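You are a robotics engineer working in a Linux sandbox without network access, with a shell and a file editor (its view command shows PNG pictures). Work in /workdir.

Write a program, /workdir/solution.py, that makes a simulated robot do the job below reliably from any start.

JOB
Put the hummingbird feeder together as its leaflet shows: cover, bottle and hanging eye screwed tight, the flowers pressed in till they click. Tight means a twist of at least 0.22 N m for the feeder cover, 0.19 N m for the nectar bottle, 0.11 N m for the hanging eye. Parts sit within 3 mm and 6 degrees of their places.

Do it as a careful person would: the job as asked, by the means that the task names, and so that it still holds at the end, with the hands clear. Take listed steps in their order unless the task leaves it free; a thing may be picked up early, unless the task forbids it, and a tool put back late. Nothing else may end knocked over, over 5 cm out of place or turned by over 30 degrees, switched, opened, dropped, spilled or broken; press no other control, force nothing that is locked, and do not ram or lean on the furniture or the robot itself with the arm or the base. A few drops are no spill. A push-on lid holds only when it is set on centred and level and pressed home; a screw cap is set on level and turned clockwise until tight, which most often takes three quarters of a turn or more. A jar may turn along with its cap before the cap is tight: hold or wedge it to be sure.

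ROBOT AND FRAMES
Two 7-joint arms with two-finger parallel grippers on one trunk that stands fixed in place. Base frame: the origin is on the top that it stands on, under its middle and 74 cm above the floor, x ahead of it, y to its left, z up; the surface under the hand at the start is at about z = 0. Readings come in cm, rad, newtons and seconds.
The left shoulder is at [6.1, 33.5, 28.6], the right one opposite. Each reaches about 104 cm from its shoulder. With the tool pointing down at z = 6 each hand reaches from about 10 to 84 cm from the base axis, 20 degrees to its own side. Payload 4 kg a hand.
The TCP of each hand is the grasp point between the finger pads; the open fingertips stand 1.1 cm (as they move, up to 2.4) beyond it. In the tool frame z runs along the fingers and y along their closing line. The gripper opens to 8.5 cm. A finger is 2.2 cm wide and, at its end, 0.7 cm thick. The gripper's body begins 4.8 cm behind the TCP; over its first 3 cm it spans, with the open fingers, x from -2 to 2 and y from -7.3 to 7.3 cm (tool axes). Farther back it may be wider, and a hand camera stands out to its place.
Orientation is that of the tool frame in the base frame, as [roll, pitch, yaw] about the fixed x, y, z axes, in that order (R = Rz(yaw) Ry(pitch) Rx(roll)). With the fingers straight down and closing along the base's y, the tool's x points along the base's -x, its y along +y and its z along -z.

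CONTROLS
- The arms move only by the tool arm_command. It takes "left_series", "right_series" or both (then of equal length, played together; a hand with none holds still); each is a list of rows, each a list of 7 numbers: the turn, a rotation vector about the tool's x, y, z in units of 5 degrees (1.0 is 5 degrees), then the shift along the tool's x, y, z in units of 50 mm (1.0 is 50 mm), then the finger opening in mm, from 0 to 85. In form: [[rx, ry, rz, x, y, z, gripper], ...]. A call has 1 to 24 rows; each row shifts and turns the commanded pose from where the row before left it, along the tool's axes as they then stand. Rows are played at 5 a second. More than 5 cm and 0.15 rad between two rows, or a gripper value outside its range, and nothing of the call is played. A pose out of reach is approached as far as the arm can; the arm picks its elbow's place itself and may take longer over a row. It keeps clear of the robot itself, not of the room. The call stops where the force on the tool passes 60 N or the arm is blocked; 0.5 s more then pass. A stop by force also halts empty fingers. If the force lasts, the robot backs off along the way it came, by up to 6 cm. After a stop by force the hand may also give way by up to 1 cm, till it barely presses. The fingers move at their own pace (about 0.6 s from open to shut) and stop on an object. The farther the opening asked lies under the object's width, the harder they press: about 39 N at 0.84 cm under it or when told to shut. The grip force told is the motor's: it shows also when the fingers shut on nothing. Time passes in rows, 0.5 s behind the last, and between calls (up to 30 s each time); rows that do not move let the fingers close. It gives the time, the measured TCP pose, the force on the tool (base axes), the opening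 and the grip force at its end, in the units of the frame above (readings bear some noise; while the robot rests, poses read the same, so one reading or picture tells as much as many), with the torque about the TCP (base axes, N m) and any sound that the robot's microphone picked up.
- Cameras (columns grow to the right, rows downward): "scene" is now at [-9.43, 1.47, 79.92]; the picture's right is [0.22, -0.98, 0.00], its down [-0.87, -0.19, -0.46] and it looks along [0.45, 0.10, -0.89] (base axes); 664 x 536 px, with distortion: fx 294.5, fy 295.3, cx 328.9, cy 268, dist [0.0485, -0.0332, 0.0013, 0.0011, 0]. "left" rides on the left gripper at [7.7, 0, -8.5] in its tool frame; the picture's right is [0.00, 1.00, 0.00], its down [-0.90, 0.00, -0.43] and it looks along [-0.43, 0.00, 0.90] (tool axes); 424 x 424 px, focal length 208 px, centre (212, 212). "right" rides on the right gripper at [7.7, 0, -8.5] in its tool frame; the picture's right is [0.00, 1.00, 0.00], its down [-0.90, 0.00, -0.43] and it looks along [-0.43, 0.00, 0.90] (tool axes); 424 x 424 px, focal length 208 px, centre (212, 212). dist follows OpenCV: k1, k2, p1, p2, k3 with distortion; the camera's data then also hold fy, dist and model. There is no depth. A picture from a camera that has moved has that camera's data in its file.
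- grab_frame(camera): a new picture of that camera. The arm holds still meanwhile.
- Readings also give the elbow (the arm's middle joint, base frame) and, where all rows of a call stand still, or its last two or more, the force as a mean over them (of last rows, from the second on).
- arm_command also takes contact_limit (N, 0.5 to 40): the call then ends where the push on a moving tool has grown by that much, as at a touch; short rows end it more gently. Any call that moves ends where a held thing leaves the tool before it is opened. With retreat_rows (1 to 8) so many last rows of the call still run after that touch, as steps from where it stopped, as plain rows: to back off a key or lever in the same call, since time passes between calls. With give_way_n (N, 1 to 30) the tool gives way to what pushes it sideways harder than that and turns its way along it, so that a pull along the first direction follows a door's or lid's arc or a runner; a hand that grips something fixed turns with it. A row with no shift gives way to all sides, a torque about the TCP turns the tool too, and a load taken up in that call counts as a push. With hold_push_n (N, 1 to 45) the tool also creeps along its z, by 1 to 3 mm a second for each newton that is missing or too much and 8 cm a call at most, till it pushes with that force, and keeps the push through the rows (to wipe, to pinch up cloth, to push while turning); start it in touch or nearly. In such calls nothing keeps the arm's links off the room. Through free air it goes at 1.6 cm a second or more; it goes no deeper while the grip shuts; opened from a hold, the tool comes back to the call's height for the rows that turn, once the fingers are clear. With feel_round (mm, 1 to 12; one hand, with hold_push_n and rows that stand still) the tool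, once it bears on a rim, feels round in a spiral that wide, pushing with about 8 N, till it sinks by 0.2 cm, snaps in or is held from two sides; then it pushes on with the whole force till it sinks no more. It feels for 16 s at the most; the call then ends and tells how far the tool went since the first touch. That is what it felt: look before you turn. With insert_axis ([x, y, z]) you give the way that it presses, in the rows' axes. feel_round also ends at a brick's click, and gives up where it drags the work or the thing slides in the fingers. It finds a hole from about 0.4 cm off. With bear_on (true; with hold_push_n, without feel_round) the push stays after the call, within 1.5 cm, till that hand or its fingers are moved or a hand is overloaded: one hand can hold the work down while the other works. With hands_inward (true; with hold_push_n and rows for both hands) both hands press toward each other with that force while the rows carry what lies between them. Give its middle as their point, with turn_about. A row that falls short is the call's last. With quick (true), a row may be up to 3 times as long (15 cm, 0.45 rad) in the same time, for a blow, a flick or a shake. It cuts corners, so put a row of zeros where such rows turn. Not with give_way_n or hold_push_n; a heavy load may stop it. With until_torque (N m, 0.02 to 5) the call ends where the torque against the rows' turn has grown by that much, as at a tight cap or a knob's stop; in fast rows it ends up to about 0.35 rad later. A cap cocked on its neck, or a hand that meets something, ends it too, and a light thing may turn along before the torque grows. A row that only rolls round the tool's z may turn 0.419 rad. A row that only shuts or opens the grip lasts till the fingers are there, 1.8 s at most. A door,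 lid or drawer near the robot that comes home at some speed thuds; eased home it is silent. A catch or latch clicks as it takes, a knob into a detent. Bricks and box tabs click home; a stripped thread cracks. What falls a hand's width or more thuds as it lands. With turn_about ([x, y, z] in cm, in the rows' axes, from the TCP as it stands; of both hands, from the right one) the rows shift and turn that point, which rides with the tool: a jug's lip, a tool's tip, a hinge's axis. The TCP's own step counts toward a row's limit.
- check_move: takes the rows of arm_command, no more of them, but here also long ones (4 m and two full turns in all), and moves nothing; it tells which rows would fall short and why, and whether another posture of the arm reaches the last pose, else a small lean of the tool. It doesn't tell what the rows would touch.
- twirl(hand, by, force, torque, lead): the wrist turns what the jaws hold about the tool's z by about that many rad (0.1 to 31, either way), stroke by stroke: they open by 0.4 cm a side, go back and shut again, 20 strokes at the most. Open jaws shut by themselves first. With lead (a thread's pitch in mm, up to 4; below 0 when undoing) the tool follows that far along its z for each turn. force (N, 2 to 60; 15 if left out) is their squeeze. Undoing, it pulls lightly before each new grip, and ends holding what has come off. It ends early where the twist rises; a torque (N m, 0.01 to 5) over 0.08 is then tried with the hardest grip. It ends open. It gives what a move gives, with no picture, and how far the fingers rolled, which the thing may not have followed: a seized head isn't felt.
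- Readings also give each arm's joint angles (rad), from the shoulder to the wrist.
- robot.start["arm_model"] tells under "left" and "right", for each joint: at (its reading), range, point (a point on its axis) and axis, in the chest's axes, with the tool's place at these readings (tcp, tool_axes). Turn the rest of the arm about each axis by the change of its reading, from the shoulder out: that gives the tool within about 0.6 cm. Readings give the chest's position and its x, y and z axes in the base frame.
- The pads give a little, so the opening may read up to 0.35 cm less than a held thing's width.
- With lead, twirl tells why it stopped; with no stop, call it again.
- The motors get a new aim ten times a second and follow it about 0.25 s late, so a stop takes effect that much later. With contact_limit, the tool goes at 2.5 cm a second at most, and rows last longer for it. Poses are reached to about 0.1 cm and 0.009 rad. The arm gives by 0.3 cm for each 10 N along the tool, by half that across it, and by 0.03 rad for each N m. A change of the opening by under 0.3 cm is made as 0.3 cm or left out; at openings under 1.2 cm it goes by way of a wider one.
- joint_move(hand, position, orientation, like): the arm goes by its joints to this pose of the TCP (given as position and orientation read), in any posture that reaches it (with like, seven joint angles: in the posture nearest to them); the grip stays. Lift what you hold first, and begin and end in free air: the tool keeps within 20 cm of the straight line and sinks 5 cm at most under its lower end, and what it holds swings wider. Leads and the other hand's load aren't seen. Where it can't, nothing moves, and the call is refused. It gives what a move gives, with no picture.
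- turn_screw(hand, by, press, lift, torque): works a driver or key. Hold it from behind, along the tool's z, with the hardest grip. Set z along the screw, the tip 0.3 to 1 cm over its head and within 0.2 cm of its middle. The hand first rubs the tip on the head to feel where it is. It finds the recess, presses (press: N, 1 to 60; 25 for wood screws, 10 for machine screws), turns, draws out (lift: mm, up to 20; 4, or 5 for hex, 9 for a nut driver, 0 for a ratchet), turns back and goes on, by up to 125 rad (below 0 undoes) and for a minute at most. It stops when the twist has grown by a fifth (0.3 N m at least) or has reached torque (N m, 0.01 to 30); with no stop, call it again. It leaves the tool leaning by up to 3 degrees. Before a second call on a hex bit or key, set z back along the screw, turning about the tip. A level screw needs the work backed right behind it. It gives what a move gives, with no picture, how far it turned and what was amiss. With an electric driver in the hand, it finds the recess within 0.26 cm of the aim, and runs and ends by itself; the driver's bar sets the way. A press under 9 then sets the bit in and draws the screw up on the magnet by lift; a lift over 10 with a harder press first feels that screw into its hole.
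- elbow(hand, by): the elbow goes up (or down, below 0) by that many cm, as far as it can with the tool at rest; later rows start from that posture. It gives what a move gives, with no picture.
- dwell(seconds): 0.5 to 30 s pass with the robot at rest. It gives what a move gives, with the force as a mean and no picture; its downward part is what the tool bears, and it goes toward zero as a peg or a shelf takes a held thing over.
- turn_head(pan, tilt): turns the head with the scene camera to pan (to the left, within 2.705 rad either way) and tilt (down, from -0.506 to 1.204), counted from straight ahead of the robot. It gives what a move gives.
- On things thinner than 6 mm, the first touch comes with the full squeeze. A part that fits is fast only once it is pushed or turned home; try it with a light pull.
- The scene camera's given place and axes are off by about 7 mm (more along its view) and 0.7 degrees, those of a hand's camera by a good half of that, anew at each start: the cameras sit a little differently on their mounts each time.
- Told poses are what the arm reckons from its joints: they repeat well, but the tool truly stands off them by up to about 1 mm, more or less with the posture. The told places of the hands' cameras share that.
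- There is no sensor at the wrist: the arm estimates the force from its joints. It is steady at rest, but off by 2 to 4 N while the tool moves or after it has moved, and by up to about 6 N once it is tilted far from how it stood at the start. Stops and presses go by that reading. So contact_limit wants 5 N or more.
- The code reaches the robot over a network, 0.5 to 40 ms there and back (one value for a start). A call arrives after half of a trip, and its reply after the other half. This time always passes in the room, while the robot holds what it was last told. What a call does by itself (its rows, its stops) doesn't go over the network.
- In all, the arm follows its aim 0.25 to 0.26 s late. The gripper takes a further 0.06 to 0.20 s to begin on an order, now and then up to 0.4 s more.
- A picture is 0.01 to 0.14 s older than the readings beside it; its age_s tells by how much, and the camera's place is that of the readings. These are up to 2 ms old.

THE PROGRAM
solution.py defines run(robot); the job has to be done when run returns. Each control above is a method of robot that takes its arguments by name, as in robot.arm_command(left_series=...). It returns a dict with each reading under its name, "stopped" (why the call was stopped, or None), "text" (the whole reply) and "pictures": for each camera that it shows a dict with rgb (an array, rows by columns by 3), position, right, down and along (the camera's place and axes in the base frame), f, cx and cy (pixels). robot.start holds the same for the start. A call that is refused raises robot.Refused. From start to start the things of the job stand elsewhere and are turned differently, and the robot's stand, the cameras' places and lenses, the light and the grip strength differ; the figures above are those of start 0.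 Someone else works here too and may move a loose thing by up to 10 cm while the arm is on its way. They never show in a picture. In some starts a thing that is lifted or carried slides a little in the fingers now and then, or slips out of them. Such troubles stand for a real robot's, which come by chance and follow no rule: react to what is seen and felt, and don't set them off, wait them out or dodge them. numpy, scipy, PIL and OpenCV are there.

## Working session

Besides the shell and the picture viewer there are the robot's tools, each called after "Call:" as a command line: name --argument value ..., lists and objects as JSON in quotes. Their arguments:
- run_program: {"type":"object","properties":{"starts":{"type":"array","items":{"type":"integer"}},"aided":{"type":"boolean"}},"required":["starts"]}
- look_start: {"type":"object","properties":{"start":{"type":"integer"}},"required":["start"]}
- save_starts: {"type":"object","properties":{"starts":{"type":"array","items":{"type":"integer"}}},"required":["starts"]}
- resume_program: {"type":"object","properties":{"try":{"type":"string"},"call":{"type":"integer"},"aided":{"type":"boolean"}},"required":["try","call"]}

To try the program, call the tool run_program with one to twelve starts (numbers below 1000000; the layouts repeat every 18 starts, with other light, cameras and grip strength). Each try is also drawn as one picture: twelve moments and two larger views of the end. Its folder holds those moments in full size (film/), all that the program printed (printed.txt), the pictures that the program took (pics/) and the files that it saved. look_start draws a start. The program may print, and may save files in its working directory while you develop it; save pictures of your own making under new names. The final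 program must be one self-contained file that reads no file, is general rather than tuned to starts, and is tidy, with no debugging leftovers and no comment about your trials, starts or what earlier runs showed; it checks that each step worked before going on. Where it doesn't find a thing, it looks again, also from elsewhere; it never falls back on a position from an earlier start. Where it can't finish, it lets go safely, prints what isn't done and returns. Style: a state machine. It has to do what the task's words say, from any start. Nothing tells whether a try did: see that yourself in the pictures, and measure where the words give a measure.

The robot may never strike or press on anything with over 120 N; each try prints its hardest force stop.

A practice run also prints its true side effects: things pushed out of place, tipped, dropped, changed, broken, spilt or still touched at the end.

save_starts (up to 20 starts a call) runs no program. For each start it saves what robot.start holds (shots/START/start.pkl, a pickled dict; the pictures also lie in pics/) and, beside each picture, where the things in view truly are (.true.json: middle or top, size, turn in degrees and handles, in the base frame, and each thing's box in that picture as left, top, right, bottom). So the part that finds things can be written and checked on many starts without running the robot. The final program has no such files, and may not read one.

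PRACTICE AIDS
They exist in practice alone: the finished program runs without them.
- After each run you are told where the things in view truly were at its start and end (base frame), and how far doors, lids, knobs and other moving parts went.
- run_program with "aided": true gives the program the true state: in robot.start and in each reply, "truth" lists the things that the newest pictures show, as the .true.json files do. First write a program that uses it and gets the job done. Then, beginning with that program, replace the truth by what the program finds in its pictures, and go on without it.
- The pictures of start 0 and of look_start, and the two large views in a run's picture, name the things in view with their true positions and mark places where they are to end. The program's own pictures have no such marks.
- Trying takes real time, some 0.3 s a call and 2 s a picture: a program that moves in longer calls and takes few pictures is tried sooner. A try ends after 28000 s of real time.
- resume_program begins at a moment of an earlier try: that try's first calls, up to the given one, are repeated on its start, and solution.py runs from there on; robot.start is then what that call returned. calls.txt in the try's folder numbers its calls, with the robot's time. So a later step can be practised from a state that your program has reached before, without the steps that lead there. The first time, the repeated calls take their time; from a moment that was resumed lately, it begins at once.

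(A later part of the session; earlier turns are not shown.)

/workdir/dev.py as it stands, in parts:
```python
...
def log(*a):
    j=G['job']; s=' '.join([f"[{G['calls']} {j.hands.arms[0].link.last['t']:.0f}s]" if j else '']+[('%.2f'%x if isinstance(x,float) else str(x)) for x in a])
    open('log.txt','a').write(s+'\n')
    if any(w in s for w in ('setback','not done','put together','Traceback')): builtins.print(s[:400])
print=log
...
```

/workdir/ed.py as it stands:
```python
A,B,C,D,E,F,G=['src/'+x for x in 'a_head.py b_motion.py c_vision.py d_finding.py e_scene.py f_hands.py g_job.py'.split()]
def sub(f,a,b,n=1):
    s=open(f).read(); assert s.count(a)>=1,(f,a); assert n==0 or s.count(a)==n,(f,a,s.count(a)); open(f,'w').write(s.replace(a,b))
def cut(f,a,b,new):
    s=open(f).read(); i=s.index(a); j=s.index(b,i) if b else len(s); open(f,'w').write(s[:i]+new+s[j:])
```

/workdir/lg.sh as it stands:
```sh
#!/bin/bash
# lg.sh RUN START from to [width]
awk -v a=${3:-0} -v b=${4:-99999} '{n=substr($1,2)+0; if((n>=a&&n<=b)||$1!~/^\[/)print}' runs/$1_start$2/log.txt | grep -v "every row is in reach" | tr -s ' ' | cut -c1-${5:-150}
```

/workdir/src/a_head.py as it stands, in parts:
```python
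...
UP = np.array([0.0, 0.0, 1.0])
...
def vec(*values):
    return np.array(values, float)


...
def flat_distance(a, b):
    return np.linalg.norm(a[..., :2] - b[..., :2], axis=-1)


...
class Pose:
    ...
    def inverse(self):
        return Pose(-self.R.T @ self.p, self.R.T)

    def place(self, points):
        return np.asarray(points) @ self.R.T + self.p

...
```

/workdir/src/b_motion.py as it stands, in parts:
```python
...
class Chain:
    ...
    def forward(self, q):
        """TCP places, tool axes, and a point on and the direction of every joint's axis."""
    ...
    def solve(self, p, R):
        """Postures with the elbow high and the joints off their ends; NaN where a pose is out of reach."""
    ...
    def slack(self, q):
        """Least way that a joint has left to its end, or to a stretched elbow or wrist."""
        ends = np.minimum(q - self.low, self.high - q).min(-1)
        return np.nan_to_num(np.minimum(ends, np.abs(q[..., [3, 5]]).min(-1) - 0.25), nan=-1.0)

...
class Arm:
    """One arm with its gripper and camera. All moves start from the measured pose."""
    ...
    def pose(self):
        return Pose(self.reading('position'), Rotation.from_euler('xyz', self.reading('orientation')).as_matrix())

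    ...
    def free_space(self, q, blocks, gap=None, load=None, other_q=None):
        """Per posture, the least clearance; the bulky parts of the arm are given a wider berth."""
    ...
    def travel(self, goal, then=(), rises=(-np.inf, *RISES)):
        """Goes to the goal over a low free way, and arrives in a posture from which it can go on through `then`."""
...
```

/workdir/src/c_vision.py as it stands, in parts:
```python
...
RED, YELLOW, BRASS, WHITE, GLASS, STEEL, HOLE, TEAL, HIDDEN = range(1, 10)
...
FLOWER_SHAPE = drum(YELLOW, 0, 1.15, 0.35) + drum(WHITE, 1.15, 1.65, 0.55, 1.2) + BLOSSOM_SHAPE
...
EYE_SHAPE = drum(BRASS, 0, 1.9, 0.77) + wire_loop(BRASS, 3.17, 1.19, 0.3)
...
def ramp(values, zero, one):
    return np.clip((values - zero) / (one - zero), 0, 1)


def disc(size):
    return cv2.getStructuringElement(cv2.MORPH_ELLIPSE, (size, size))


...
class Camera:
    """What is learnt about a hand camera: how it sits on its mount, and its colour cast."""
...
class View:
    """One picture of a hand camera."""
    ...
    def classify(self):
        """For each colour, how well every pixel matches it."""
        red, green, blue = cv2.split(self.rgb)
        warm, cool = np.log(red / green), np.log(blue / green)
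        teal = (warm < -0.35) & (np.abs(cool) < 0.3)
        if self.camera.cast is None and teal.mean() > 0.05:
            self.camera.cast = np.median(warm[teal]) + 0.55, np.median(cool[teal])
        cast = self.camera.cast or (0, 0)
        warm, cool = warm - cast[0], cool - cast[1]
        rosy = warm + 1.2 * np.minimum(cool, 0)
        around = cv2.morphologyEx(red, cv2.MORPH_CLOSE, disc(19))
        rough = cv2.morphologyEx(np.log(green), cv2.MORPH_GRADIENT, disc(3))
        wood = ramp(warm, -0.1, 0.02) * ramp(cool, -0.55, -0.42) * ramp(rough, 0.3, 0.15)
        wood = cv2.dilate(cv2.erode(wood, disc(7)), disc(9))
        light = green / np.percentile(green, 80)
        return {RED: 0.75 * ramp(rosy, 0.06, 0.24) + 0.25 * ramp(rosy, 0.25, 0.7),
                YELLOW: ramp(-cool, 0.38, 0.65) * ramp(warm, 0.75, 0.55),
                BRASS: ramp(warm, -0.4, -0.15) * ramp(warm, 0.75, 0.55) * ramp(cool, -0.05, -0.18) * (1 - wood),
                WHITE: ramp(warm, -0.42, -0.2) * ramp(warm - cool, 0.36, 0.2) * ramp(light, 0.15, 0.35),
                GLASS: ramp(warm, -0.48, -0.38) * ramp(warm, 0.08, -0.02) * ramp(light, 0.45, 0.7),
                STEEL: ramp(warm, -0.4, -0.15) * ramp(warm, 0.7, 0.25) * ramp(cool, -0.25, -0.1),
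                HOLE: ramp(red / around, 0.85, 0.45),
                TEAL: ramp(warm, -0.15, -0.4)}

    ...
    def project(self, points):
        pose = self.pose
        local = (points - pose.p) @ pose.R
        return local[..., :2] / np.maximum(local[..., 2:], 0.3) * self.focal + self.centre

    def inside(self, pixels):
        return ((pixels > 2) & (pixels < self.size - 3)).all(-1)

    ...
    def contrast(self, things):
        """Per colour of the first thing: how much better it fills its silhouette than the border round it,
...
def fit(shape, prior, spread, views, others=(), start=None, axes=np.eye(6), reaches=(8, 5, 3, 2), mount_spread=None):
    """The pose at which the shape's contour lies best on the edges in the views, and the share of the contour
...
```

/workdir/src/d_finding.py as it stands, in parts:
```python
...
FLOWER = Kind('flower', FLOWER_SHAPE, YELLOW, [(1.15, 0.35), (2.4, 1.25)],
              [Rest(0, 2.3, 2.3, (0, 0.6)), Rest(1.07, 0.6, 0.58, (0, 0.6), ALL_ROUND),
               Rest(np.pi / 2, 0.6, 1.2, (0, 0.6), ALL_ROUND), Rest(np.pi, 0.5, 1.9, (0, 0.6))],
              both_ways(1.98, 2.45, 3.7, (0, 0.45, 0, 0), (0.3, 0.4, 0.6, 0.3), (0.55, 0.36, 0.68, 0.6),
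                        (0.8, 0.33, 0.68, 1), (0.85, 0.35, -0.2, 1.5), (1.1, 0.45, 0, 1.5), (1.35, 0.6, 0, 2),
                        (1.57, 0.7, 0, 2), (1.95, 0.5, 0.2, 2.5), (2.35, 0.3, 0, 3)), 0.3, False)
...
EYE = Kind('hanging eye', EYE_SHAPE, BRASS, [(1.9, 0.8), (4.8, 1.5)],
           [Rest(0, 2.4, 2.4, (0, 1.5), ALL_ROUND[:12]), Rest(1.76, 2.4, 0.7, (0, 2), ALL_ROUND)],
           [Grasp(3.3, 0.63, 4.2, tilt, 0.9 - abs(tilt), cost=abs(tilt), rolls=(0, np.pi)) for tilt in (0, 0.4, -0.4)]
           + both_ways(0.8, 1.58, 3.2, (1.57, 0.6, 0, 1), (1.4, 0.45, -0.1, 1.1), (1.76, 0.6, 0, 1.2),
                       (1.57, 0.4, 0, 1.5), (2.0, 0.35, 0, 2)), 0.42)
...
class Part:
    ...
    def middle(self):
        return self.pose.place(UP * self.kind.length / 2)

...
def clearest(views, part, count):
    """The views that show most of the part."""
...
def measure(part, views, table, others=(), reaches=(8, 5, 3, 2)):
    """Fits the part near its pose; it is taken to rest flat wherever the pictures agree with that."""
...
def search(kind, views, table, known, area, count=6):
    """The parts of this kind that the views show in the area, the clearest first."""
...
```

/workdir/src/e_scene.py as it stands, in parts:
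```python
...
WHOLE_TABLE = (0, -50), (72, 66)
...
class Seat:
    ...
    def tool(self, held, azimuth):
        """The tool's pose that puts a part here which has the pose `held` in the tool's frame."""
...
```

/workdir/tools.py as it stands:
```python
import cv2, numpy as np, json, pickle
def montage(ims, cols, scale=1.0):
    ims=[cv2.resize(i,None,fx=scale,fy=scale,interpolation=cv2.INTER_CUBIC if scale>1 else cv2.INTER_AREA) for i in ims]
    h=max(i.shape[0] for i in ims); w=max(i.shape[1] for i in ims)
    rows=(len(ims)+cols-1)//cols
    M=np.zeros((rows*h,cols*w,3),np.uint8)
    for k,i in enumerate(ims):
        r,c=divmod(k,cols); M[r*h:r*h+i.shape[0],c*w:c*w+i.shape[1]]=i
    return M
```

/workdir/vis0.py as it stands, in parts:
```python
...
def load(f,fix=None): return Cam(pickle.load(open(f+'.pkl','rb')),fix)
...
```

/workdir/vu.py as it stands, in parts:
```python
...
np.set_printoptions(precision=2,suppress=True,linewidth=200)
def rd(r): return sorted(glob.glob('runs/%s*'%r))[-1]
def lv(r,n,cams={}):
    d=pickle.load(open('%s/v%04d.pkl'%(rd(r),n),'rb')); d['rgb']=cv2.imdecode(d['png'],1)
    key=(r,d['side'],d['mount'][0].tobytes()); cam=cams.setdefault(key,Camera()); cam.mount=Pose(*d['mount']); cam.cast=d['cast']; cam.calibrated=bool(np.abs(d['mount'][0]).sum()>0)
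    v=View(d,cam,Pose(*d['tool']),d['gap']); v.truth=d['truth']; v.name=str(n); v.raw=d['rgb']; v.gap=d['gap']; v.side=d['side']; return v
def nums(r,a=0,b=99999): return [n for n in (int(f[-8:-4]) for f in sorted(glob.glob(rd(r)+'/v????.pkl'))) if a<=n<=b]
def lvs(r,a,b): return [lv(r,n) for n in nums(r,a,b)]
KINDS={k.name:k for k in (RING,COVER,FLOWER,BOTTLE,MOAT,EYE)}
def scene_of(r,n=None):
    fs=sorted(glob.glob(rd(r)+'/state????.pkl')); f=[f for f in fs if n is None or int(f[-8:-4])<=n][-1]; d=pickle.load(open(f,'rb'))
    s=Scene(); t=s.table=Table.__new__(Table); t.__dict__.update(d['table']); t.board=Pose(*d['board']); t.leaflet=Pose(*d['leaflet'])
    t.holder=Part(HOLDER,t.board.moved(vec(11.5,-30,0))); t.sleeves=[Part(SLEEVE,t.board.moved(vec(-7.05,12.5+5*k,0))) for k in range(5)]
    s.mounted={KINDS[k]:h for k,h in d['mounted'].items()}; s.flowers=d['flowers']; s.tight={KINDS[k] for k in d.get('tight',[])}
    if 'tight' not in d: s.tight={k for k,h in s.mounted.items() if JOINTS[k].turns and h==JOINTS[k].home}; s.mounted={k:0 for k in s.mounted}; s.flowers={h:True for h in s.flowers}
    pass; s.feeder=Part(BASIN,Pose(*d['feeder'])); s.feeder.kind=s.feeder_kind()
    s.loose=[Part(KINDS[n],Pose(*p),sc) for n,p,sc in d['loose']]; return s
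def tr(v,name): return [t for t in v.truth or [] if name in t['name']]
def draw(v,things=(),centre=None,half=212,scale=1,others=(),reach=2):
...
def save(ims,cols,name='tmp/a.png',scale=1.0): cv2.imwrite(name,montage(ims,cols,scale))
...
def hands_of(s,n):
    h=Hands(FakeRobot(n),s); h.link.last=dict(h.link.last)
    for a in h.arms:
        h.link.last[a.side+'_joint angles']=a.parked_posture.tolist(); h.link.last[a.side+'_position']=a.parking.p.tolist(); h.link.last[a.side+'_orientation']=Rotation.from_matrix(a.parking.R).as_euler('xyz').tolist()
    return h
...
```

View /workdir/tmp/a.png

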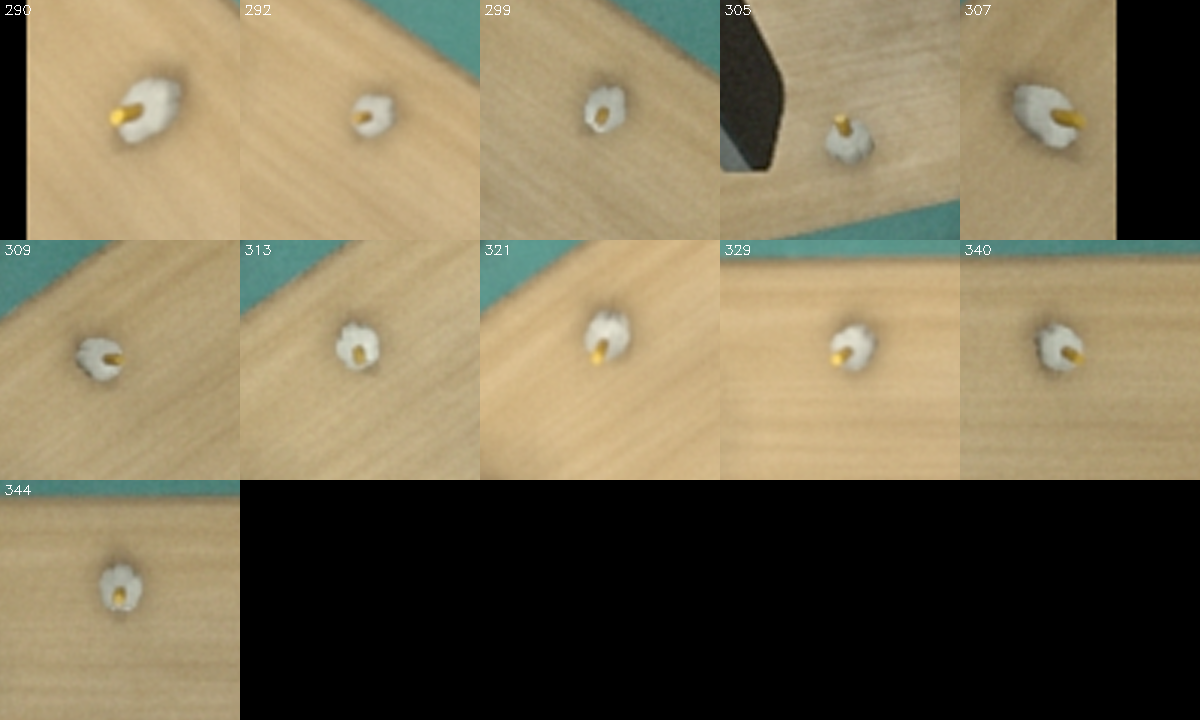

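```bash
cd /workdir && cat > u11.py <<'EOF'
from vu import *
def panel(v,c,half=30,sc=3.3):
    u,w=v.project(c); M=np.array([[sc,0,-(u-half)*sc],[0,sc,-(w-half)*sc]],float); n=int(2*half*sc)
    a=draw(v,[],c,half,sc)
    m=np.dstack([v.colours[WHITE],v.colours[YELLOW]*.5+v.colours[WHITE]*.5,v.colours[YELLOW]])*255
    b=cv2.warpAffine(m.astype(np.uint8),M,(n,n),flags=cv2.INTER_NEAREST)[::-1,::-1]
    return np.vstack([a,b])
ims=[]
for r,ns,c,h in (('027_start15',[200,202],(18,49,2.3),40),('027_start8',nums('027_start8',0,46),(24.6,54,2.3),22),('027_start2',[292,313],(13.3,18.3,1.2),22)):
    k=0
    for n in ns:
        v=lv(r,n); c=vec(*c)
        if v.inside(v.project(c)) and k<3: ims.append(panel(v,c,h,88/h)); k+=1; print(r,n,v.camera.cast,np.linalg.norm(v.pose.p-c))
save(ims,7)
EOF
python3 u11.py
```

```text
027_start15 200 (np.float32(-0.03515613), np.float32(-0.056233097)) 17.596036446859326
027_start15 202 (np.float32(-0.03515613), np.float32(-0.056233097)) 14.875180958946796
027_start8 18 (np.float32(-0.022610664), np.float32(-0.09606418)) 37.74000264970844
027_start8 22 (np.float32(-0.022610664), np.float32(-0.09606418)) 39.38866588245913
027_start8 30 (np.float32(-0.022610664), np.float32(-0.09606418)) 42.773011350616876
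027_start2 292 (np.float32(-0.0039580464), np.float32(-0.087454125)) 44.294489302865486
027_start2 313 (np.float32(-0.039780498), np.float32(-0.076061524)) 41.65272571223095
```

View /workdir/tmp/a.png

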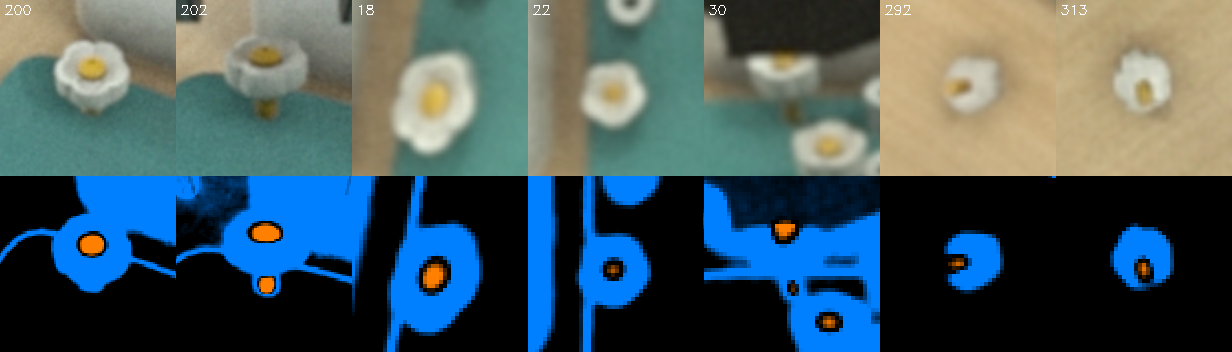

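```bash
cd /workdir && cat > bm.py <<'EOF'
# benchmark of take_stock on saved survey views: python3 bm.py kindname run:from:to ...
from vu import *
kind=[k for n,k in KINDS.items() if sys.argv[1] in n][0]
for spec in sys.argv[2:]:
    r,a,b=spec.split(':'); r=[d[5:] for d in glob.glob('runs/'+r)][0]; a,b=int(a),int(b)
    _rd=lambda x:'runs/'+x
    globals()['rd']=_rd; import vu; vu.rd=_rd
    vs=lvs(r,a,b); last={}
    for v in vs: last[v.side]=v.camera
    for v in vs: v.camera=last[v.side]
    fs=sorted(int(f[-8:-4]) for f in glob.glob(_rd(r)+'/state????.pkl')); s=scene_of(r,[f for f in fs if f>=b][0] if fs[-1]>=b else None)
    T={tuple(np.round(t['centre'])):t for v in vs for t in tr(v,kind.name.split()[-1]) if t['name'].split()[-1]==kind.name.split()[-1]}
    T=[t for t in T.values() if flat_distance(vec(*t['centre']),s.feeder.middle)>6]
    known=[s.feeder]+[p for p in s.loose if list(KINDS.values()).index(p.kind)!=2 and p.kind is not kind and p.kind is not EYE]
    t0=time.time(); F=search(replace(kind,least_score=.1) if 0 else kind,vs,s.table,known,WHOLE_TABLE,15 if kind is FLOWER else 7)
    good,bad=[],[]
    for p in F:
        t=min(T,key=lambda t:np.linalg.norm(p.middle-t['centre'])) if T else None
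        if t and np.linalg.norm(p.middle-t['centre'])<.6 and abs(np.degrees(p.pose.lean)-t['tilt'])<12: good.append('%.2f'%p.score)
        else: bad.append('%.2f@%s/%d'%(p.score,np.round(p.middle[:2]),np.degrees(p.pose.lean)))
    print(spec,len(T),'good',*good,'BAD',*bad,'%.0fs'%(time.time()-t0))
EOF
sed -i 's/^kind=\(.*\)$/kind=\1; kind.least_score=.12/' bm.py
python3 - <<'EOF'
import re,glob
for d in sorted(glob.glob('runs/02[457]*')):
    print(d[5:], sorted({int(re.match(r'\[(\d+)',l).group(1)) for l in open(d+'/log.txt') if ' stock ' in l or 'look the table' in l}))
EOF
```

```text
024_start0 [0, 40, 238, 259, 341, 359]
024_start1 [0, 40, 662, 683, 786, 804]
024_start4 [0, 44, 118, 140, 451, 470, 472, 493]
024_start8 [0, 40, 125, 147, 172, 189, 300, 324, 355, 378]
025_start0 [0, 40, 48, 64]
025_start1 [0, 42, 125, 140, 160, 190, 213, 267, 282, 302, 404, 426, 443, 462]
025_start4 [0, 44, 361, 379, 405, 425]
025_start8 [0, 42, 57, 77, 211, 235, 250, 270, 500, 522, 556, 573]
027_start1 [0, 46, 59, 82, 102, 127]
027_start15 [0, 43, 260, 282, 302, 323, 530, 547]
027_start17 [0, 43, 280, 299]
027_start2 [0, 42, 288, 305, 325, 346, 348, 371, 389, 416]
027_start4 [0, 49, 81, 100, 122, 414, 439]
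027_start8 [0, 46, 63, 84, 317, 345, 359, 380, 644]
```

```bash
cd /workdir && cat > bmf.sh <<'EOF'
(python3 bm.py flower 027_start1:0:46 027_start1:59:82 027_start15:0:43 027_start17:0:43 027_start2:288:305 024_start0:0:40 > tmp/b1.txt &
python3 bm.py flower 027_start2:0:42 027_start4:0:49 027_start4:81:100 027_start8:0:46 027_start8:317:345 025_start8:57:77 > tmp/b2.txt; wait); cat tmp/b1.txt tmp/b2.txt
EOF
export OMP_NUM_THREADS=1; bash bmf.sh
cat > e.py <<'EOF'
from ed import *
sub(C,'''        return {RED: 0.75''','''        white = ramp(warm, -0.42, -0.2) * ramp(warm - cool, 0.36, 0.2) * ramp(light, 0.15, 0.35)
        by_white = cv2.dilate(cv2.erode(white, disc(3)), disc(13)) * (1 - wood)
        yellow = np.maximum(ramp(-cool, 0.38, 0.65), ramp(-cool, 0.15, 0.4) * by_white)
        return {RED: 0.75''')
sub(C,'''YELLOW: ramp(-cool, 0.38, 0.65) * ramp(warm, 0.75, 0.55),''','''YELLOW: yellow * ramp(warm, 0.75, 0.55),''')
sub(C,'''WHITE: ramp(warm, -0.42, -0.2) * ramp(warm - cool, 0.36, 0.2) * ramp(light, 0.15, 0.35),''','''WHITE: white,''')
EOF
python3 e.py; bash bmf.sh
```

```text
027_start1:0:46 5 good BAD 0.44@[22. 47.]/0 0.41@[25. 54.]/0 0.40@[22. 39.]/0 0.35@[27. 50.]/0 0.17@[46. -4.]/90 5s
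027_start1:59:82 5 good 0.45 0.44 0.32 0.24 0.17 BAD 0.19@[28. 52.]/90 0.17@[46. -2.]/90 4s
027_start15:0:43 5 good 0.27 BAD 0.38@[14. 27.]/0 0.33@[17. 38.]/0 0.30@[23. 37.]/0 0.27@[19. 50.]/0 0.14@[ 33. -15.]/0 4s
027_start17:0:43 5 good 0.51 0.43 0.41 0.40 0.31 BAD 0.22@[ 33. -15.]/0 4s
027_start2:288:305 1 good 0.30 BAD 0.13@[ 41. -12.]/0 3s
024_start0:0:40 5 good 0.40 0.36 0.32 0.22 BAD 4s
027_start2:0:42 5 good 0.42 0.33 0.30 0.15 0.15 BAD 4s
027_start4:0:49 5 good 0.23 0.15 BAD 0.26@[21. 38.]/0 0.24@[21. 23.]/0 0.23@[28. 36.]/0 0.18@[ 48. -17.]/90 4s
027_start4:81:100 5 good 0.52 0.50 0.45 0.42 0.31 BAD 0.18@[ 49. -17.]/90 4s
027_start8:0:46 5 good 0.56 0.48 0.46 BAD 0.14@[24. 55.]/61 3s
027_start8:317:345 1 good BAD 0.17@[47. -1.]/89 2s
025_start8:57:77 5 good 0.47 0.37 0.34 0.28 BAD 0.13@[24. 55.]/61 0.13@[46. -1.]/89 4s
027_start1:0:46 5 good BAD 0.58@[22. 47.]/0 0.56@[25. 54.]/0 0.51@[27. 50.]/0 0.44@[22. 39.]/0 0.13@[16. 34.]/0 0.17@[46. -4.]/90 0.15@[72. 48.]/90 5s
027_start1:59:82 5 good 0.59 0.54 0.47 0.36 0.24 BAD 0.24@[28. 52.]/61 0.16@[47. -1.]/89 4s
027_start15:0:43 5 good 0.30 BAD 0.44@[19. 50.]/0 0.40@[14. 27.]/0 0.38@[17. 38.]/0 0.30@[23. 37.]/0 0.15@[ 34. -15.]/0 0.15@[ 69. -21.]/89 5s
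027_start17:0:43 5 good 0.68 0.63 0.62 0.50 0.31 BAD 0.29@[72. 45.]/90 0.21@[ 33. -15.]/0 0.20@[ 68. -22.]/61 4s
027_start2:288:305 1 good 0.41 BAD 0.16@[39. -9.]/0 0.13@[ 41. -12.]/0 0.17@[ 73. -22.]/89 3s
024_start0:0:40 5 good 0.38 0.38 0.24 BAD 0.25@[19. 27.]/0 4s
027_start2:0:42 5 good 0.56 0.46 0.44 0.15 BAD 0.22@[22. 22.]/90 0.14@[ 39. -10.]/61 0.15@[71. 43.]/90 0.12@[ 41. -13.]/89 4s
027_start4:0:49 5 good 0.27 0.16 BAD 0.32@[21. 38.]/0 0.31@[28. 36.]/0 0.26@[21. 23.]/0 0.16@[ 48. -17.]/90 4s
027_start4:81:100 5 good 0.69 0.64 0.64 0.56 0.50 BAD 0.16@[ 49. -17.]/90 0.16@[73. 33.]/90 0.13@[ 73. -37.]/90 5s
027_start8:0:46 5 good 0.59 0.51 0.48 0.37 0.32 BAD 0.27@[47. -1.]/0 0.12@[72. 42.]/90 4s
027_start8:317:345 1 good 0.31 BAD 0.26@[47. -1.]/61 3s
025_start8:57:77 5 good 0.45 0.48 0.40 0.34 0.28 BAD 0.19@[47. -1.]/0 4s
```

```bash
cd /workdir && python3 - <<'EOF'
s=open('vu.py').read()
s=s.replace("def rd(r): return sorted(glob.glob('runs/%s*'%r))[-1]","def rd(r): return 'runs/'+r if os.path.isdir('runs/'+r) else sorted(glob.glob('runs/%s*'%r))[-1]\ndef final_cam(r,side,cache={}):\n    if (r,side) not in cache:\n        m,c,_=pickle.load(open(sorted(glob.glob(rd(r)+'/state????.pkl'))[-1],'rb'))['arms'][side=='right']; cam=cache[r,side]=Camera(); cam.mount=Pose(*m); cam.cast=c; cam.calibrated=True\n    return cache[r,side]")
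a=s.index("    key=(r,d['side']"); b=s.index("    v=View(d,cam")
s=s[:a]+"    cam=final_cam(r,d['side'])\n"+s[b:]
open('vu.py','w').write(s)
s=open('bm.py').read()
a=s.index("    r,a,b=spec"); b=s.index("    fs=sorted")
s=s[:a]+"    r,a,b=spec.split(':'); a,b=int(a),int(b); vs=lvs(r,a,b); _rd=rd\n"+s[b:]
s=s.replace("    print(spec,len(T),'good',*good,","    miss=[np.round(t['centre'][:2]) for t in T if not any(np.linalg.norm(p.middle-t['centre'])<.6 for p in F)]\n    print(spec,'MISS',*miss,'good',*good,")
open('bm.py','w').write(s)
EOF
export OMP_NUM_THREADS=1; bash bmf.sh
```

```text
027_start1:0:46 MISS good 0.72 0.69 0.69 0.61 0.57 BAD 0.27@[47. -2.]/61 0.17@[72. 42.]/90 5s
027_start1:59:82 MISS good 0.59 0.54 0.47 0.36 0.24 BAD 0.24@[28. 52.]/61 0.16@[47. -1.]/89 4s
027_start15:0:43 MISS good 0.53 0.48 0.48 0.39 0.36 BAD 0.28@[73. 44.]/90 0.21@[ 33. -15.]/0 0.13@[ 69. -22.]/61 5s
027_start17:0:43 MISS good 0.70 0.62 0.61 0.61 0.52 BAD 0.27@[ 33. -15.]/0 0.27@[ 68. -21.]/89 0.20@[72. 44.]/90 4s
027_start2:288:305 MISS good 0.41 BAD 0.16@[39. -9.]/0 0.13@[ 41. -12.]/0 0.17@[ 73. -22.]/89 3s
024_start0:0:40 MISS [17. 44.] good 0.67 0.63 0.58 0.54 BAD 4s
027_start2:0:42 MISS good 0.63 0.61 0.57 0.53 0.51 BAD 0.14@[ 41. -12.]/0 0.14@[72. 42.]/90 4s
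027_start4:0:49 MISS good 0.72 0.69 0.68 0.65 0.64 BAD 0.18@[73. 65.]/61 0.16@[ 49. -17.]/90 4s
027_start4:81:100 MISS good 0.69 0.64 0.64 0.56 0.50 BAD 0.16@[ 49. -17.]/90 0.16@[73. 33.]/90 0.13@[ 73. -37.]/90 5s
027_start8:0:46 MISS good 0.57 0.55 0.48 0.37 0.33 BAD 0.21@[47. -1.]/90 4s
027_start8:317:345 MISS good 0.31 BAD 0.26@[47. -1.]/61 3s
025_start8:57:77 MISS good 0.45 0.48 0.40 0.34 0.28 BAD 0.19@[47. -1.]/0 4s
```

```bash
cd /workdir && cat > u12.py <<'EOF'
from vu import *
ims=[]
for r,a,b,cs in (('027_start8',317,345,[(24.6,54,.9)]),('027_start1',59,82,[(25.6,55.3,.9),(27.9,50.4,.9)]),('024_start0',0,40,[(17,44,.9)])):
    vs=lvs(r,a,b); s=scene_of(r,b)
    for c in cs:
        t=min((t for v in vs for t in tr(v,'flower')),key=lambda t:flat_distance(vec(*t['centre']),vec(*c)))
        print(t['centre'],t['tilt'])
        p=Part(FLOWER,Pose(vec(*t['centre'])-UP*1.2,np.eye(3))); near=clearest(vs,p,3)
        q=measure(p,near,s.table,[]); print(q.middle,q.score,fit(FLOWER_SHAPE,q.pose,[.01]*6,near,reaches=(2,))[1])
        for v in near:
            print(v.name,{k:(round(float(x[0]),2),int(x[1])) for k,x in v.contrast([q.thing]).items()},np.linalg.norm(v.pose.p-q.middle).round())
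            ims.append(draw(v,[q.thing],q.middle,20,4))
save(ims,6)
EOF
python3 u12.py
```

```text
[24.6, 54.0, 2.1] 0
[24.54 54.    2.12] 0.30356814100009805 0.7539300064046127
319 {2: (0.39, 78), 4: (0.65, 305)} 38.0
321 {2: (0.32, 41), 4: (0.57, 147)} 39.0
345 {2: (0.08, 57), 4: (0.33, 109)} 46.0
[25.6, 55.3, 2.1] 0
[25.6  55.05  2.1 ] 0.2375224555063608 0.5173603919356548
82 {2: (0.47, 83), 4: (0.25, 189)} 45.0
79 {2: (0.38, 88), 4: (0.25, 207)} 44.0
64 {2: (0.43, 59), 4: (0.36, 150)} 51.0
[27.9, 50.4, 2.1] 0
[27.89 50.22  2.1 ] 0.35620082071460024 0.6039237181230289
79 {2: (0.38, 77), 4: (0.45, 206)} 40.0
82 {2: (0.42, 79), 4: (0.52, 217)} 41.0
64 {2: (0.5, 52), 4: (0.53, 151)} 48.0
[17.0, 44.0, 1.2] 0Traceback (most recent call last):
  File "/workdir/u12.py", line 9, in <module>
    q=measure(p,near,s.table,[]); print(q.middle,q.score,fit(FLOWER_SHAPE,q.pose,[.01]*6,near,reaches=(2,))[1])
  File "<string>", line 988, in measure
  File "<string>", line 731, in fit
IndexError: list index out of range
```

```bash
cd /workdir && cat > nw.py <<'EOF'
# replay a NoWay: python3 nw.py run call
from vu import *
r,n=sys.argv[1],int(sys.argv[2]); d=pickle.load(open(f'runs/{r}/noway{n:04d}.pkl','rb'))
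s=scene_of(r,n); h=hands_of(s,int(r.split('start')[1])); h.link.last=d['last']; a=h.arms[d['side']=='right']; a.obstacles=lambda:d['blocks']; a.load=d['load']; a.opening=d['opening']
goal=Pose(*d['goal']); print('q',a.joints,'slack',a.chain.slack(a.joints),'room',a.free_space(a.joints,d['blocks']),'other',a.other.pose.p,'R',a.pose.R[:,0],a.pose.axis)
post=a.chain.solve(goal.p[None],goal.R[None])[0]; print('goal q',post,'room',a.free_space(post,d['blocks']))
op=Arm.passable
def pas(self,P):
    ok=op(self,P)
    if not ok:
        room=self.free_space(P,self.obstacles()); sl=self.chain.slack(P); p=self.chain.forward(np.nan_to_num(P))[0]
        print('  fail n',len(P),'slack %.2f@%d'%(sl.min(),sl.argmin()),'room %.2f@%d'%(room.min(),room.argmin()),p[room.argmin()],'ends',room[[0,-1]])
    return ok
Arm.passable=pas
oc=Arm.can_go_on
def cg(self,q,best,on):
    ok=oc(self,q,best,on); print('  can_go_on',ok,q-best); return ok
Arm.can_go_on=cg
a.run=lambda path:print('RUN',len(path)); a.move_joints=lambda g,l:print('JOINTS') or True
od=is_direct
def is_direct(pl):
    ok=od(pl); st=np.linspace(pl[0],pl[-1],len(pl)); ok or print('  not direct',np.linalg.norm(pl[:,None]-st,axis=-1).min(1).max().round(1),(pl[:,2].min()-st[:,2].min()).round(1)); return ok
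import vu; vu.is_direct=is_direct
try: a.travel(goal,[Pose(*x) for x in d['then']])
except NoWay: print('NOWAY')
EOF
python3 nw.py 027_start4 79 | awk '!s[$0]++' | head -16;  python3 nw.py 027_start4 412 | awk '!s[$0]++' | head -12; python3 nw.py 027_start2 270 | awk '!s[$0]++' | head -12
```

```text
q [ 0.95  0.62 -0.09  1.61  0.06  0.92  2.09] slack 0.666 room [7.54] other [22.96 57.98 31.96] R [-1.   -0.01 -0.  ] [ 0. -0. -1.]
goal q [-0.98 -0.01  0.    1.82  0.    1.32 -2.46] room [18.17]
  can_go_on False [ 1.32  0.54  1.99  0.03 -0.49  0.21  0.75]
  not direct 20.2 0.0
  can_go_on False [ 1.27  0.62  2.03  0.03 -0.54  0.27  0.84]
  not direct 21.5 0.0
  can_go_on False [ 1.39  0.45  1.95  0.03 -0.41  0.15  0.63]
  not direct 21.0 0.0
  not direct 23.1 0.0
  can_go_on False [ 1.31  0.56  2.    0.03 -0.5   0.22  0.76]
  not direct 23.5 0.0
  can_go_on False [ 1.28  0.6   2.02  0.03 -0.53  0.25  0.81]
  not direct 24.0 0.0
  can_go_on False [ 1.36  0.5   1.97  0.03 -0.45  0.18  0.69]
  not direct 23.9 0.0
  fail n 60 slack 0.24@53 room 0.33@19 [ 56.19 -11.77  21.37] ends [ 7.54 18.17]
q [ 1.34  0.57 -0.04  1.42  0.46  1.33  1.09] slack 0.7070400000000001 room [2.21] other [23.23 57.94 32.3 ] R [-0.78  0.45 -0.43] [ 0.37 -0.22 -0.9 ]
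goal q [-0.98 -0.01  0.    1.82  0.    1.32 -2.46] room [18.17]
  fail n 47 slack -1.00@42 room -11.27@42 [  5.97 -32.89 133.05] ends [  2.21 -11.27]
  not direct 20.6 0.0
  can_go_on False [ 1.41  0.43  1.94  0.03 -0.4   0.14  0.61]
  not direct 21.7 0.0
  can_go_on False [ 1.32 -0.1   1.23  0.03  0.1   0.   -0.11]
  not direct 21.0 0.0
  not direct 23.1 0.0
  can_go_on False [ 1.37 -0.12  1.27  0.03  0.12  0.01 -0.14]
  not direct 24.9 0.0
  can_go_on False [ 1.57  0.25  1.89  0.03 -0.24  0.05  0.38]
q [ 1.35  1.29  0.15  0.43 -0.08  0.88 -0.12] slack 0.179 room [2.62] other [22.92 57.9  32.18] R [0.32 0.79 0.52] [ 0.19  0.48 -0.85]
goal q [ 1.42  0.76  0.    1.45  0.63  1.07 -1.98] room [0.36]
  fail n 5 slack -1.00@1 room -11.27@1 [  5.99 -32.9  133.03] ends [  2.62 -11.27]
  fail n 7 slack -1.00@1 room -11.27@1 [  5.99 -32.9  133.03] ends [  2.62 -11.27]
  fail n 5 slack 0.76@4 room 0.36@0 [29.68 17.26 14.12] ends [0.36 0.85]
  fail n 7 slack 0.22@6 room 0.36@0 [29.68 17.26 14.12] ends [0.36 2.22]
  fail n 12 slack 0.18@0 room -34.64@6 [31.08 32.45 11.81] ends [  2.62 -32.55]
  fail n 14 slack 0.18@0 room -34.48@12 [28.16 17.59 16.68] ends [  2.62 -32.29]
  fail n 15 slack 0.18@0 room -33.07@8 [30.38 34.02 14.14] ends [  2.62 -32.62]
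  fail n 17 slack 0.18@0 room -34.52@15 [28.16 17.59 16.68] ends [  2.62 -32.35]
  fail n 8 slack -1.00@1 room -11.27@1 [  5.99 -32.9  133.03] ends [  2.62 -11.27]
  fail n 14 slack 0.07@2 room -33.42@8 [31.08 32.45 14.12] ends [  2.62 -32.19]
```

```bash
cd /workdir && cat > u13.py <<'EOF'
from vu import *
ims=[]
for r,ns in (('027_start15',(494,504,509)),('027_start17',[n for n in nums('027_start17',380,420)])):
  for n in ns:
    v=lv(r,n); t=tr(v,'eye')
    if not t: continue
    t=t[0]; c=vec(*t['centre'])
    if v.gap>1 and r.endswith('17'): continue
    print(n,v.gap,t['centre'],t['tilt'],v.tool.inverse().place(c))
    g=EYE.grasps[0]; th=(EYE_SHAPE,v.tool@g.tool(0).inverse())
    im=draw(v,[th] if v.gap<1 else [],c,70,2.4); ims.append(im)
save(ims[:6],3)
EOF
python3 u13.py; ./lg.sh 027 17 380 425 | grep -i "eye"
```

```text
494 4.2 [33.4, -15.0, 3.3] 0 [0.28 0.03 5.21]
504 0.63 [33.5, -15.0, 7.5] 0 [ 0.13 -0.03  2.43]
509 0.63 [34.9, 19.2, 30.3] 20 [0.15 0.06 2.42]
413 0.65 [33.4, -14.9, 7.4] 1 [-0.08  0.07  2.43]
418 0.65 [26.8, 19.1, 28.5] 14 [ 0.03 -0.03  2.43]
420 0.65 [26.9, 19.2, 26.5] 14 [ 0.05 -0.02  2.38]
[396 661s] step: set the hanging eye on
[402 682s] plan left hanging eye tilt 0.00 h 3.30 cost 0.36 tool z [ 0. -0. -1.] to feeder
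[402 682s] seen eye [ 33.53 -15. 3.3 ] lean 0 ERR [ 0.13 0. -0. ] t0 moved 0.21 score 0.81
[404 683s] seen eye [ 33.49 -14.99 3.3 ] lean 0 ERR [ 0.09 0.01 -0. ] t0 moved 0.04 score 0.69
[413 692s] held eye [ 33.47 -15.03 6.42] lean 14 ERR [ 0.07 -0.13 -0.98] t1 ch [-0.51 -0.03 0.89] 13.7d TRUE [-0.08 0.07 2.43]
[418 701s] held eye [26.64 18.88 27.56] lean 1 ERR [-0.16 -0.22 -0.94] t14 ch [0.03 0.01 0. ] 0.4d TRUE [ 0.03 -0.03 2.43]
[420 702s] held eye [26.74 19.05 25.51] lean 1 ERR [-0.16 -0.15 -0.99] t14 ch [-0.04 0.03 -0.02] 0.3d TRUE [ 0.05 -0.02 2.38]
```

View /workdir/tmp/a.png

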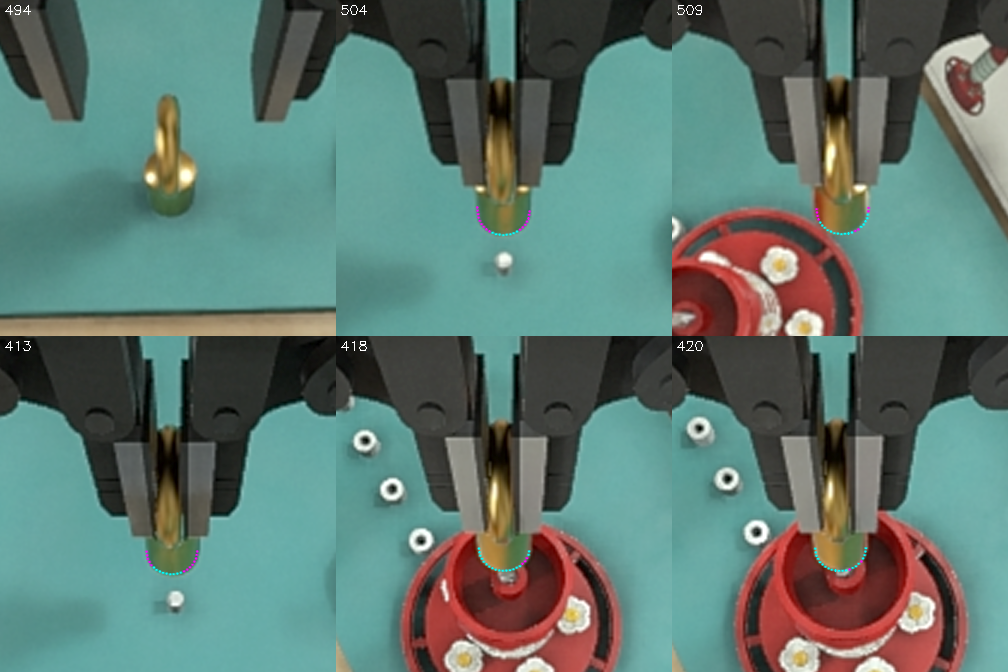

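```bash
cd /workdir && grep -h "on feeder" runs/027_*/log.txt | awk '{k=$5; s=$NF; e=0; for(i=1;i<=NF;i++) if($i=="ERR") j=i; print}' | python3 -c "
import sys,re,collections
D=collections.defaultdict(list)
for l in sys.stdin:
    k=re.search(r'on feeder (\w+)',l).group(1); m=re.search(r'ERR \[(.*?)\]',l); e=[float(x) for x in m.group(1).split()] if m else [9,9,9]
    D[k,abs(e[0])+abs(e[1])<1].append((float(l.split()[-1]),e[2]))
for k in sorted(D): print(k,' '.join('%.2f(%.1f)'%x if k[1] else '%.2f'%x[0] for x in sorted(D[k])))
"; ./lg.sh 027 4 439 439; ./lg.sh 027 15 331 380 | grep -v held
```

```text
('bottle', False) 0.01 0.01 0.01 0.01 0.01
('bottle', True) 0.80(0.2) 0.83(-0.2) 0.86(-0.2) 0.87(-0.0) 0.88(-0.1) 0.90(-0.2) 0.93(-0.3) 0.94(-0.1)
('cover', False) 0.47
('cover', True) 0.78(0.2) 0.86(-0.0) 0.86(0.1) 0.88(-0.0) 0.88(0.3) 0.89(0.1) 0.90(-0.1) 0.91(-0.0) 0.92(-0.1) 0.93(-0.1)
('eye', False) 0.01 0.08
('eye', True) 0.49(-0.1) 0.60(-0.0) 0.61(-0.0) 0.65(0.1) 0.66(0.0) 0.68(0.1) 0.68(0.1) 0.70(-0.0) 0.70(0.1) 0.72(-0.1) 0.82(0.1)
('moat', False) 0.03
('moat', True) 0.65(-0.1) 0.75(-0.2) 0.77(-0.1) 0.79(-0.1) 0.82(-0.1) 0.85(-0.0) 0.88(-0.2) 0.98(0.0) 0.99(-0.0) 1.00(-0.0)
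('ring', False) 0.16
('ring', True) 0.59(-0.6) 0.68(0.1) 0.76(0.2) 0.77(-0.1) 0.77(-0.0) 0.79(0.0) 0.82(-0.1) 0.82(0.0) 0.83(-0.0) 0.83(0.0) 0.84(-0.1) 0.86(-0.0) 0.87(-0.1) 0.87(-0.0) 0.88(-0.1) 0.88(-0.0) 0.90(-0.1) 0.90(0.0)
[439 756s] seen feeder [31.34 8.54 2.6 ] lean 0 ERR [ 0.04 0.04 -0. ] t0 moved 0.10 score 0.67
[439 756s] on feeder ring [31.31 8.53 1.89] lean 0 ERR [ 0.01 -0.07 -0.11] t0 share 0.87
[439 756s] on feeder moat [31.4 8.53 19.13] lean 0 ERR [-7.5 25.73 17.13] t0 share 0.03
[439 756s] read ['perch ring', 'feeder cover', 'nectar bottle'] {2: True, 4: True, 3: True, 1: True, 0: True}
[439 756s] stock moat [ 38.71 -17.27 1.99] lean 0 ERR [-0.19 -0.07 -0.01] t0 0.84
[439 756s] stock eye [ 47.59 -16.28 1.59] lean 101 ERR [-0.01 -0.08 -0.01] t101 0.76
[439 756s] step: put the ant moat over the stud
[331 592s] plan right flower tilt -0.55 h 1.98 cost 1.59 tool z [-0.12 0.51 -0.85] to feeder
[331 592s] seen flower [17.97 49.39 2.1 ] lean 0 ERR [-0.03 0.39 0. ] t0 moved 0.39 score 0.32
[333 593s] seen flower [17.95 49.33 2.07] lean 0 ERR [-0.05 0.33 -0.03] t0 moved 0.07 score -0.01
[339 600s] gap 2.43
[341 601s] noway right [18.07 48.85 9.03] -> [25.79 14.99 12.47] no free way for the right arm cpu 0.51
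[341 601s] noway right [18.07 48.85 9.03] -> [23.11 17.85 13.27] no free way for the right arm cpu 0.28
[346 610s] seen feeder [26.46 18.85 2.64] lean 0 ERR [-0.04 0.15 0.04] t0 moved 0.16 score 0.65
[348 612s] seen feeder [26.47 18.83 2.67] lean 0 ERR [-0.03 0.13 0.07] t0 moved 0.05 score 0.67
[353 620s] push 16 rows 10 d [ 0. -0.01 -0.09] F [-5.6 0.7 15.2] Tz -0.16 
[355 623s] push 26 rows 10 d [ 0.03 0.01 -0.07] F [-5.7 -3.3 25.9] Tz 0.02 
[357 626s] push 36 rows 10 d [ 0.05 -0.01 -0.08] F [-7.3 -6.8 36. ] Tz -0.12 
[359 630s] push 45 rows 10 d [ 0. -0.01 -0.09] F [-7. -7.7 45.3] Tz -0.07 
[360 630s] pressed [0.61] at [0.04 0.1 0.42] tool z [-0.2 0.48 -0.85]
[363 634s] step: press the flowers in
[366 636s] plan right flower tilt 0.00 h 2.40 cost 0.03 tool z [ 0. -0. -1.] to
[372 644s] ! heard: snap
[372 644s] push 16 rows 10 d [-0.02 0.03 -0.15] F [-4.6 -3.1 15.2] Tz -0.13 
[374 646s] step: set the bottle in
[377 649s] plan right nectar bottle tilt 0.00 h 12.65 cost 0.01 tool z [ 0. -0. -1.] to feeder
[377 649s] seen bottle [ 42.38 -14. 9.25] lean 0 ERR [-0.02 0. -0.05] t0 moved 0.07 score 0.73
[379 650s] seen bottle [ 42.4 -13.98 9.23] lean 0 ERR [-0. 0.02 -0.07] t0 moved 0.03 score 0.59
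```

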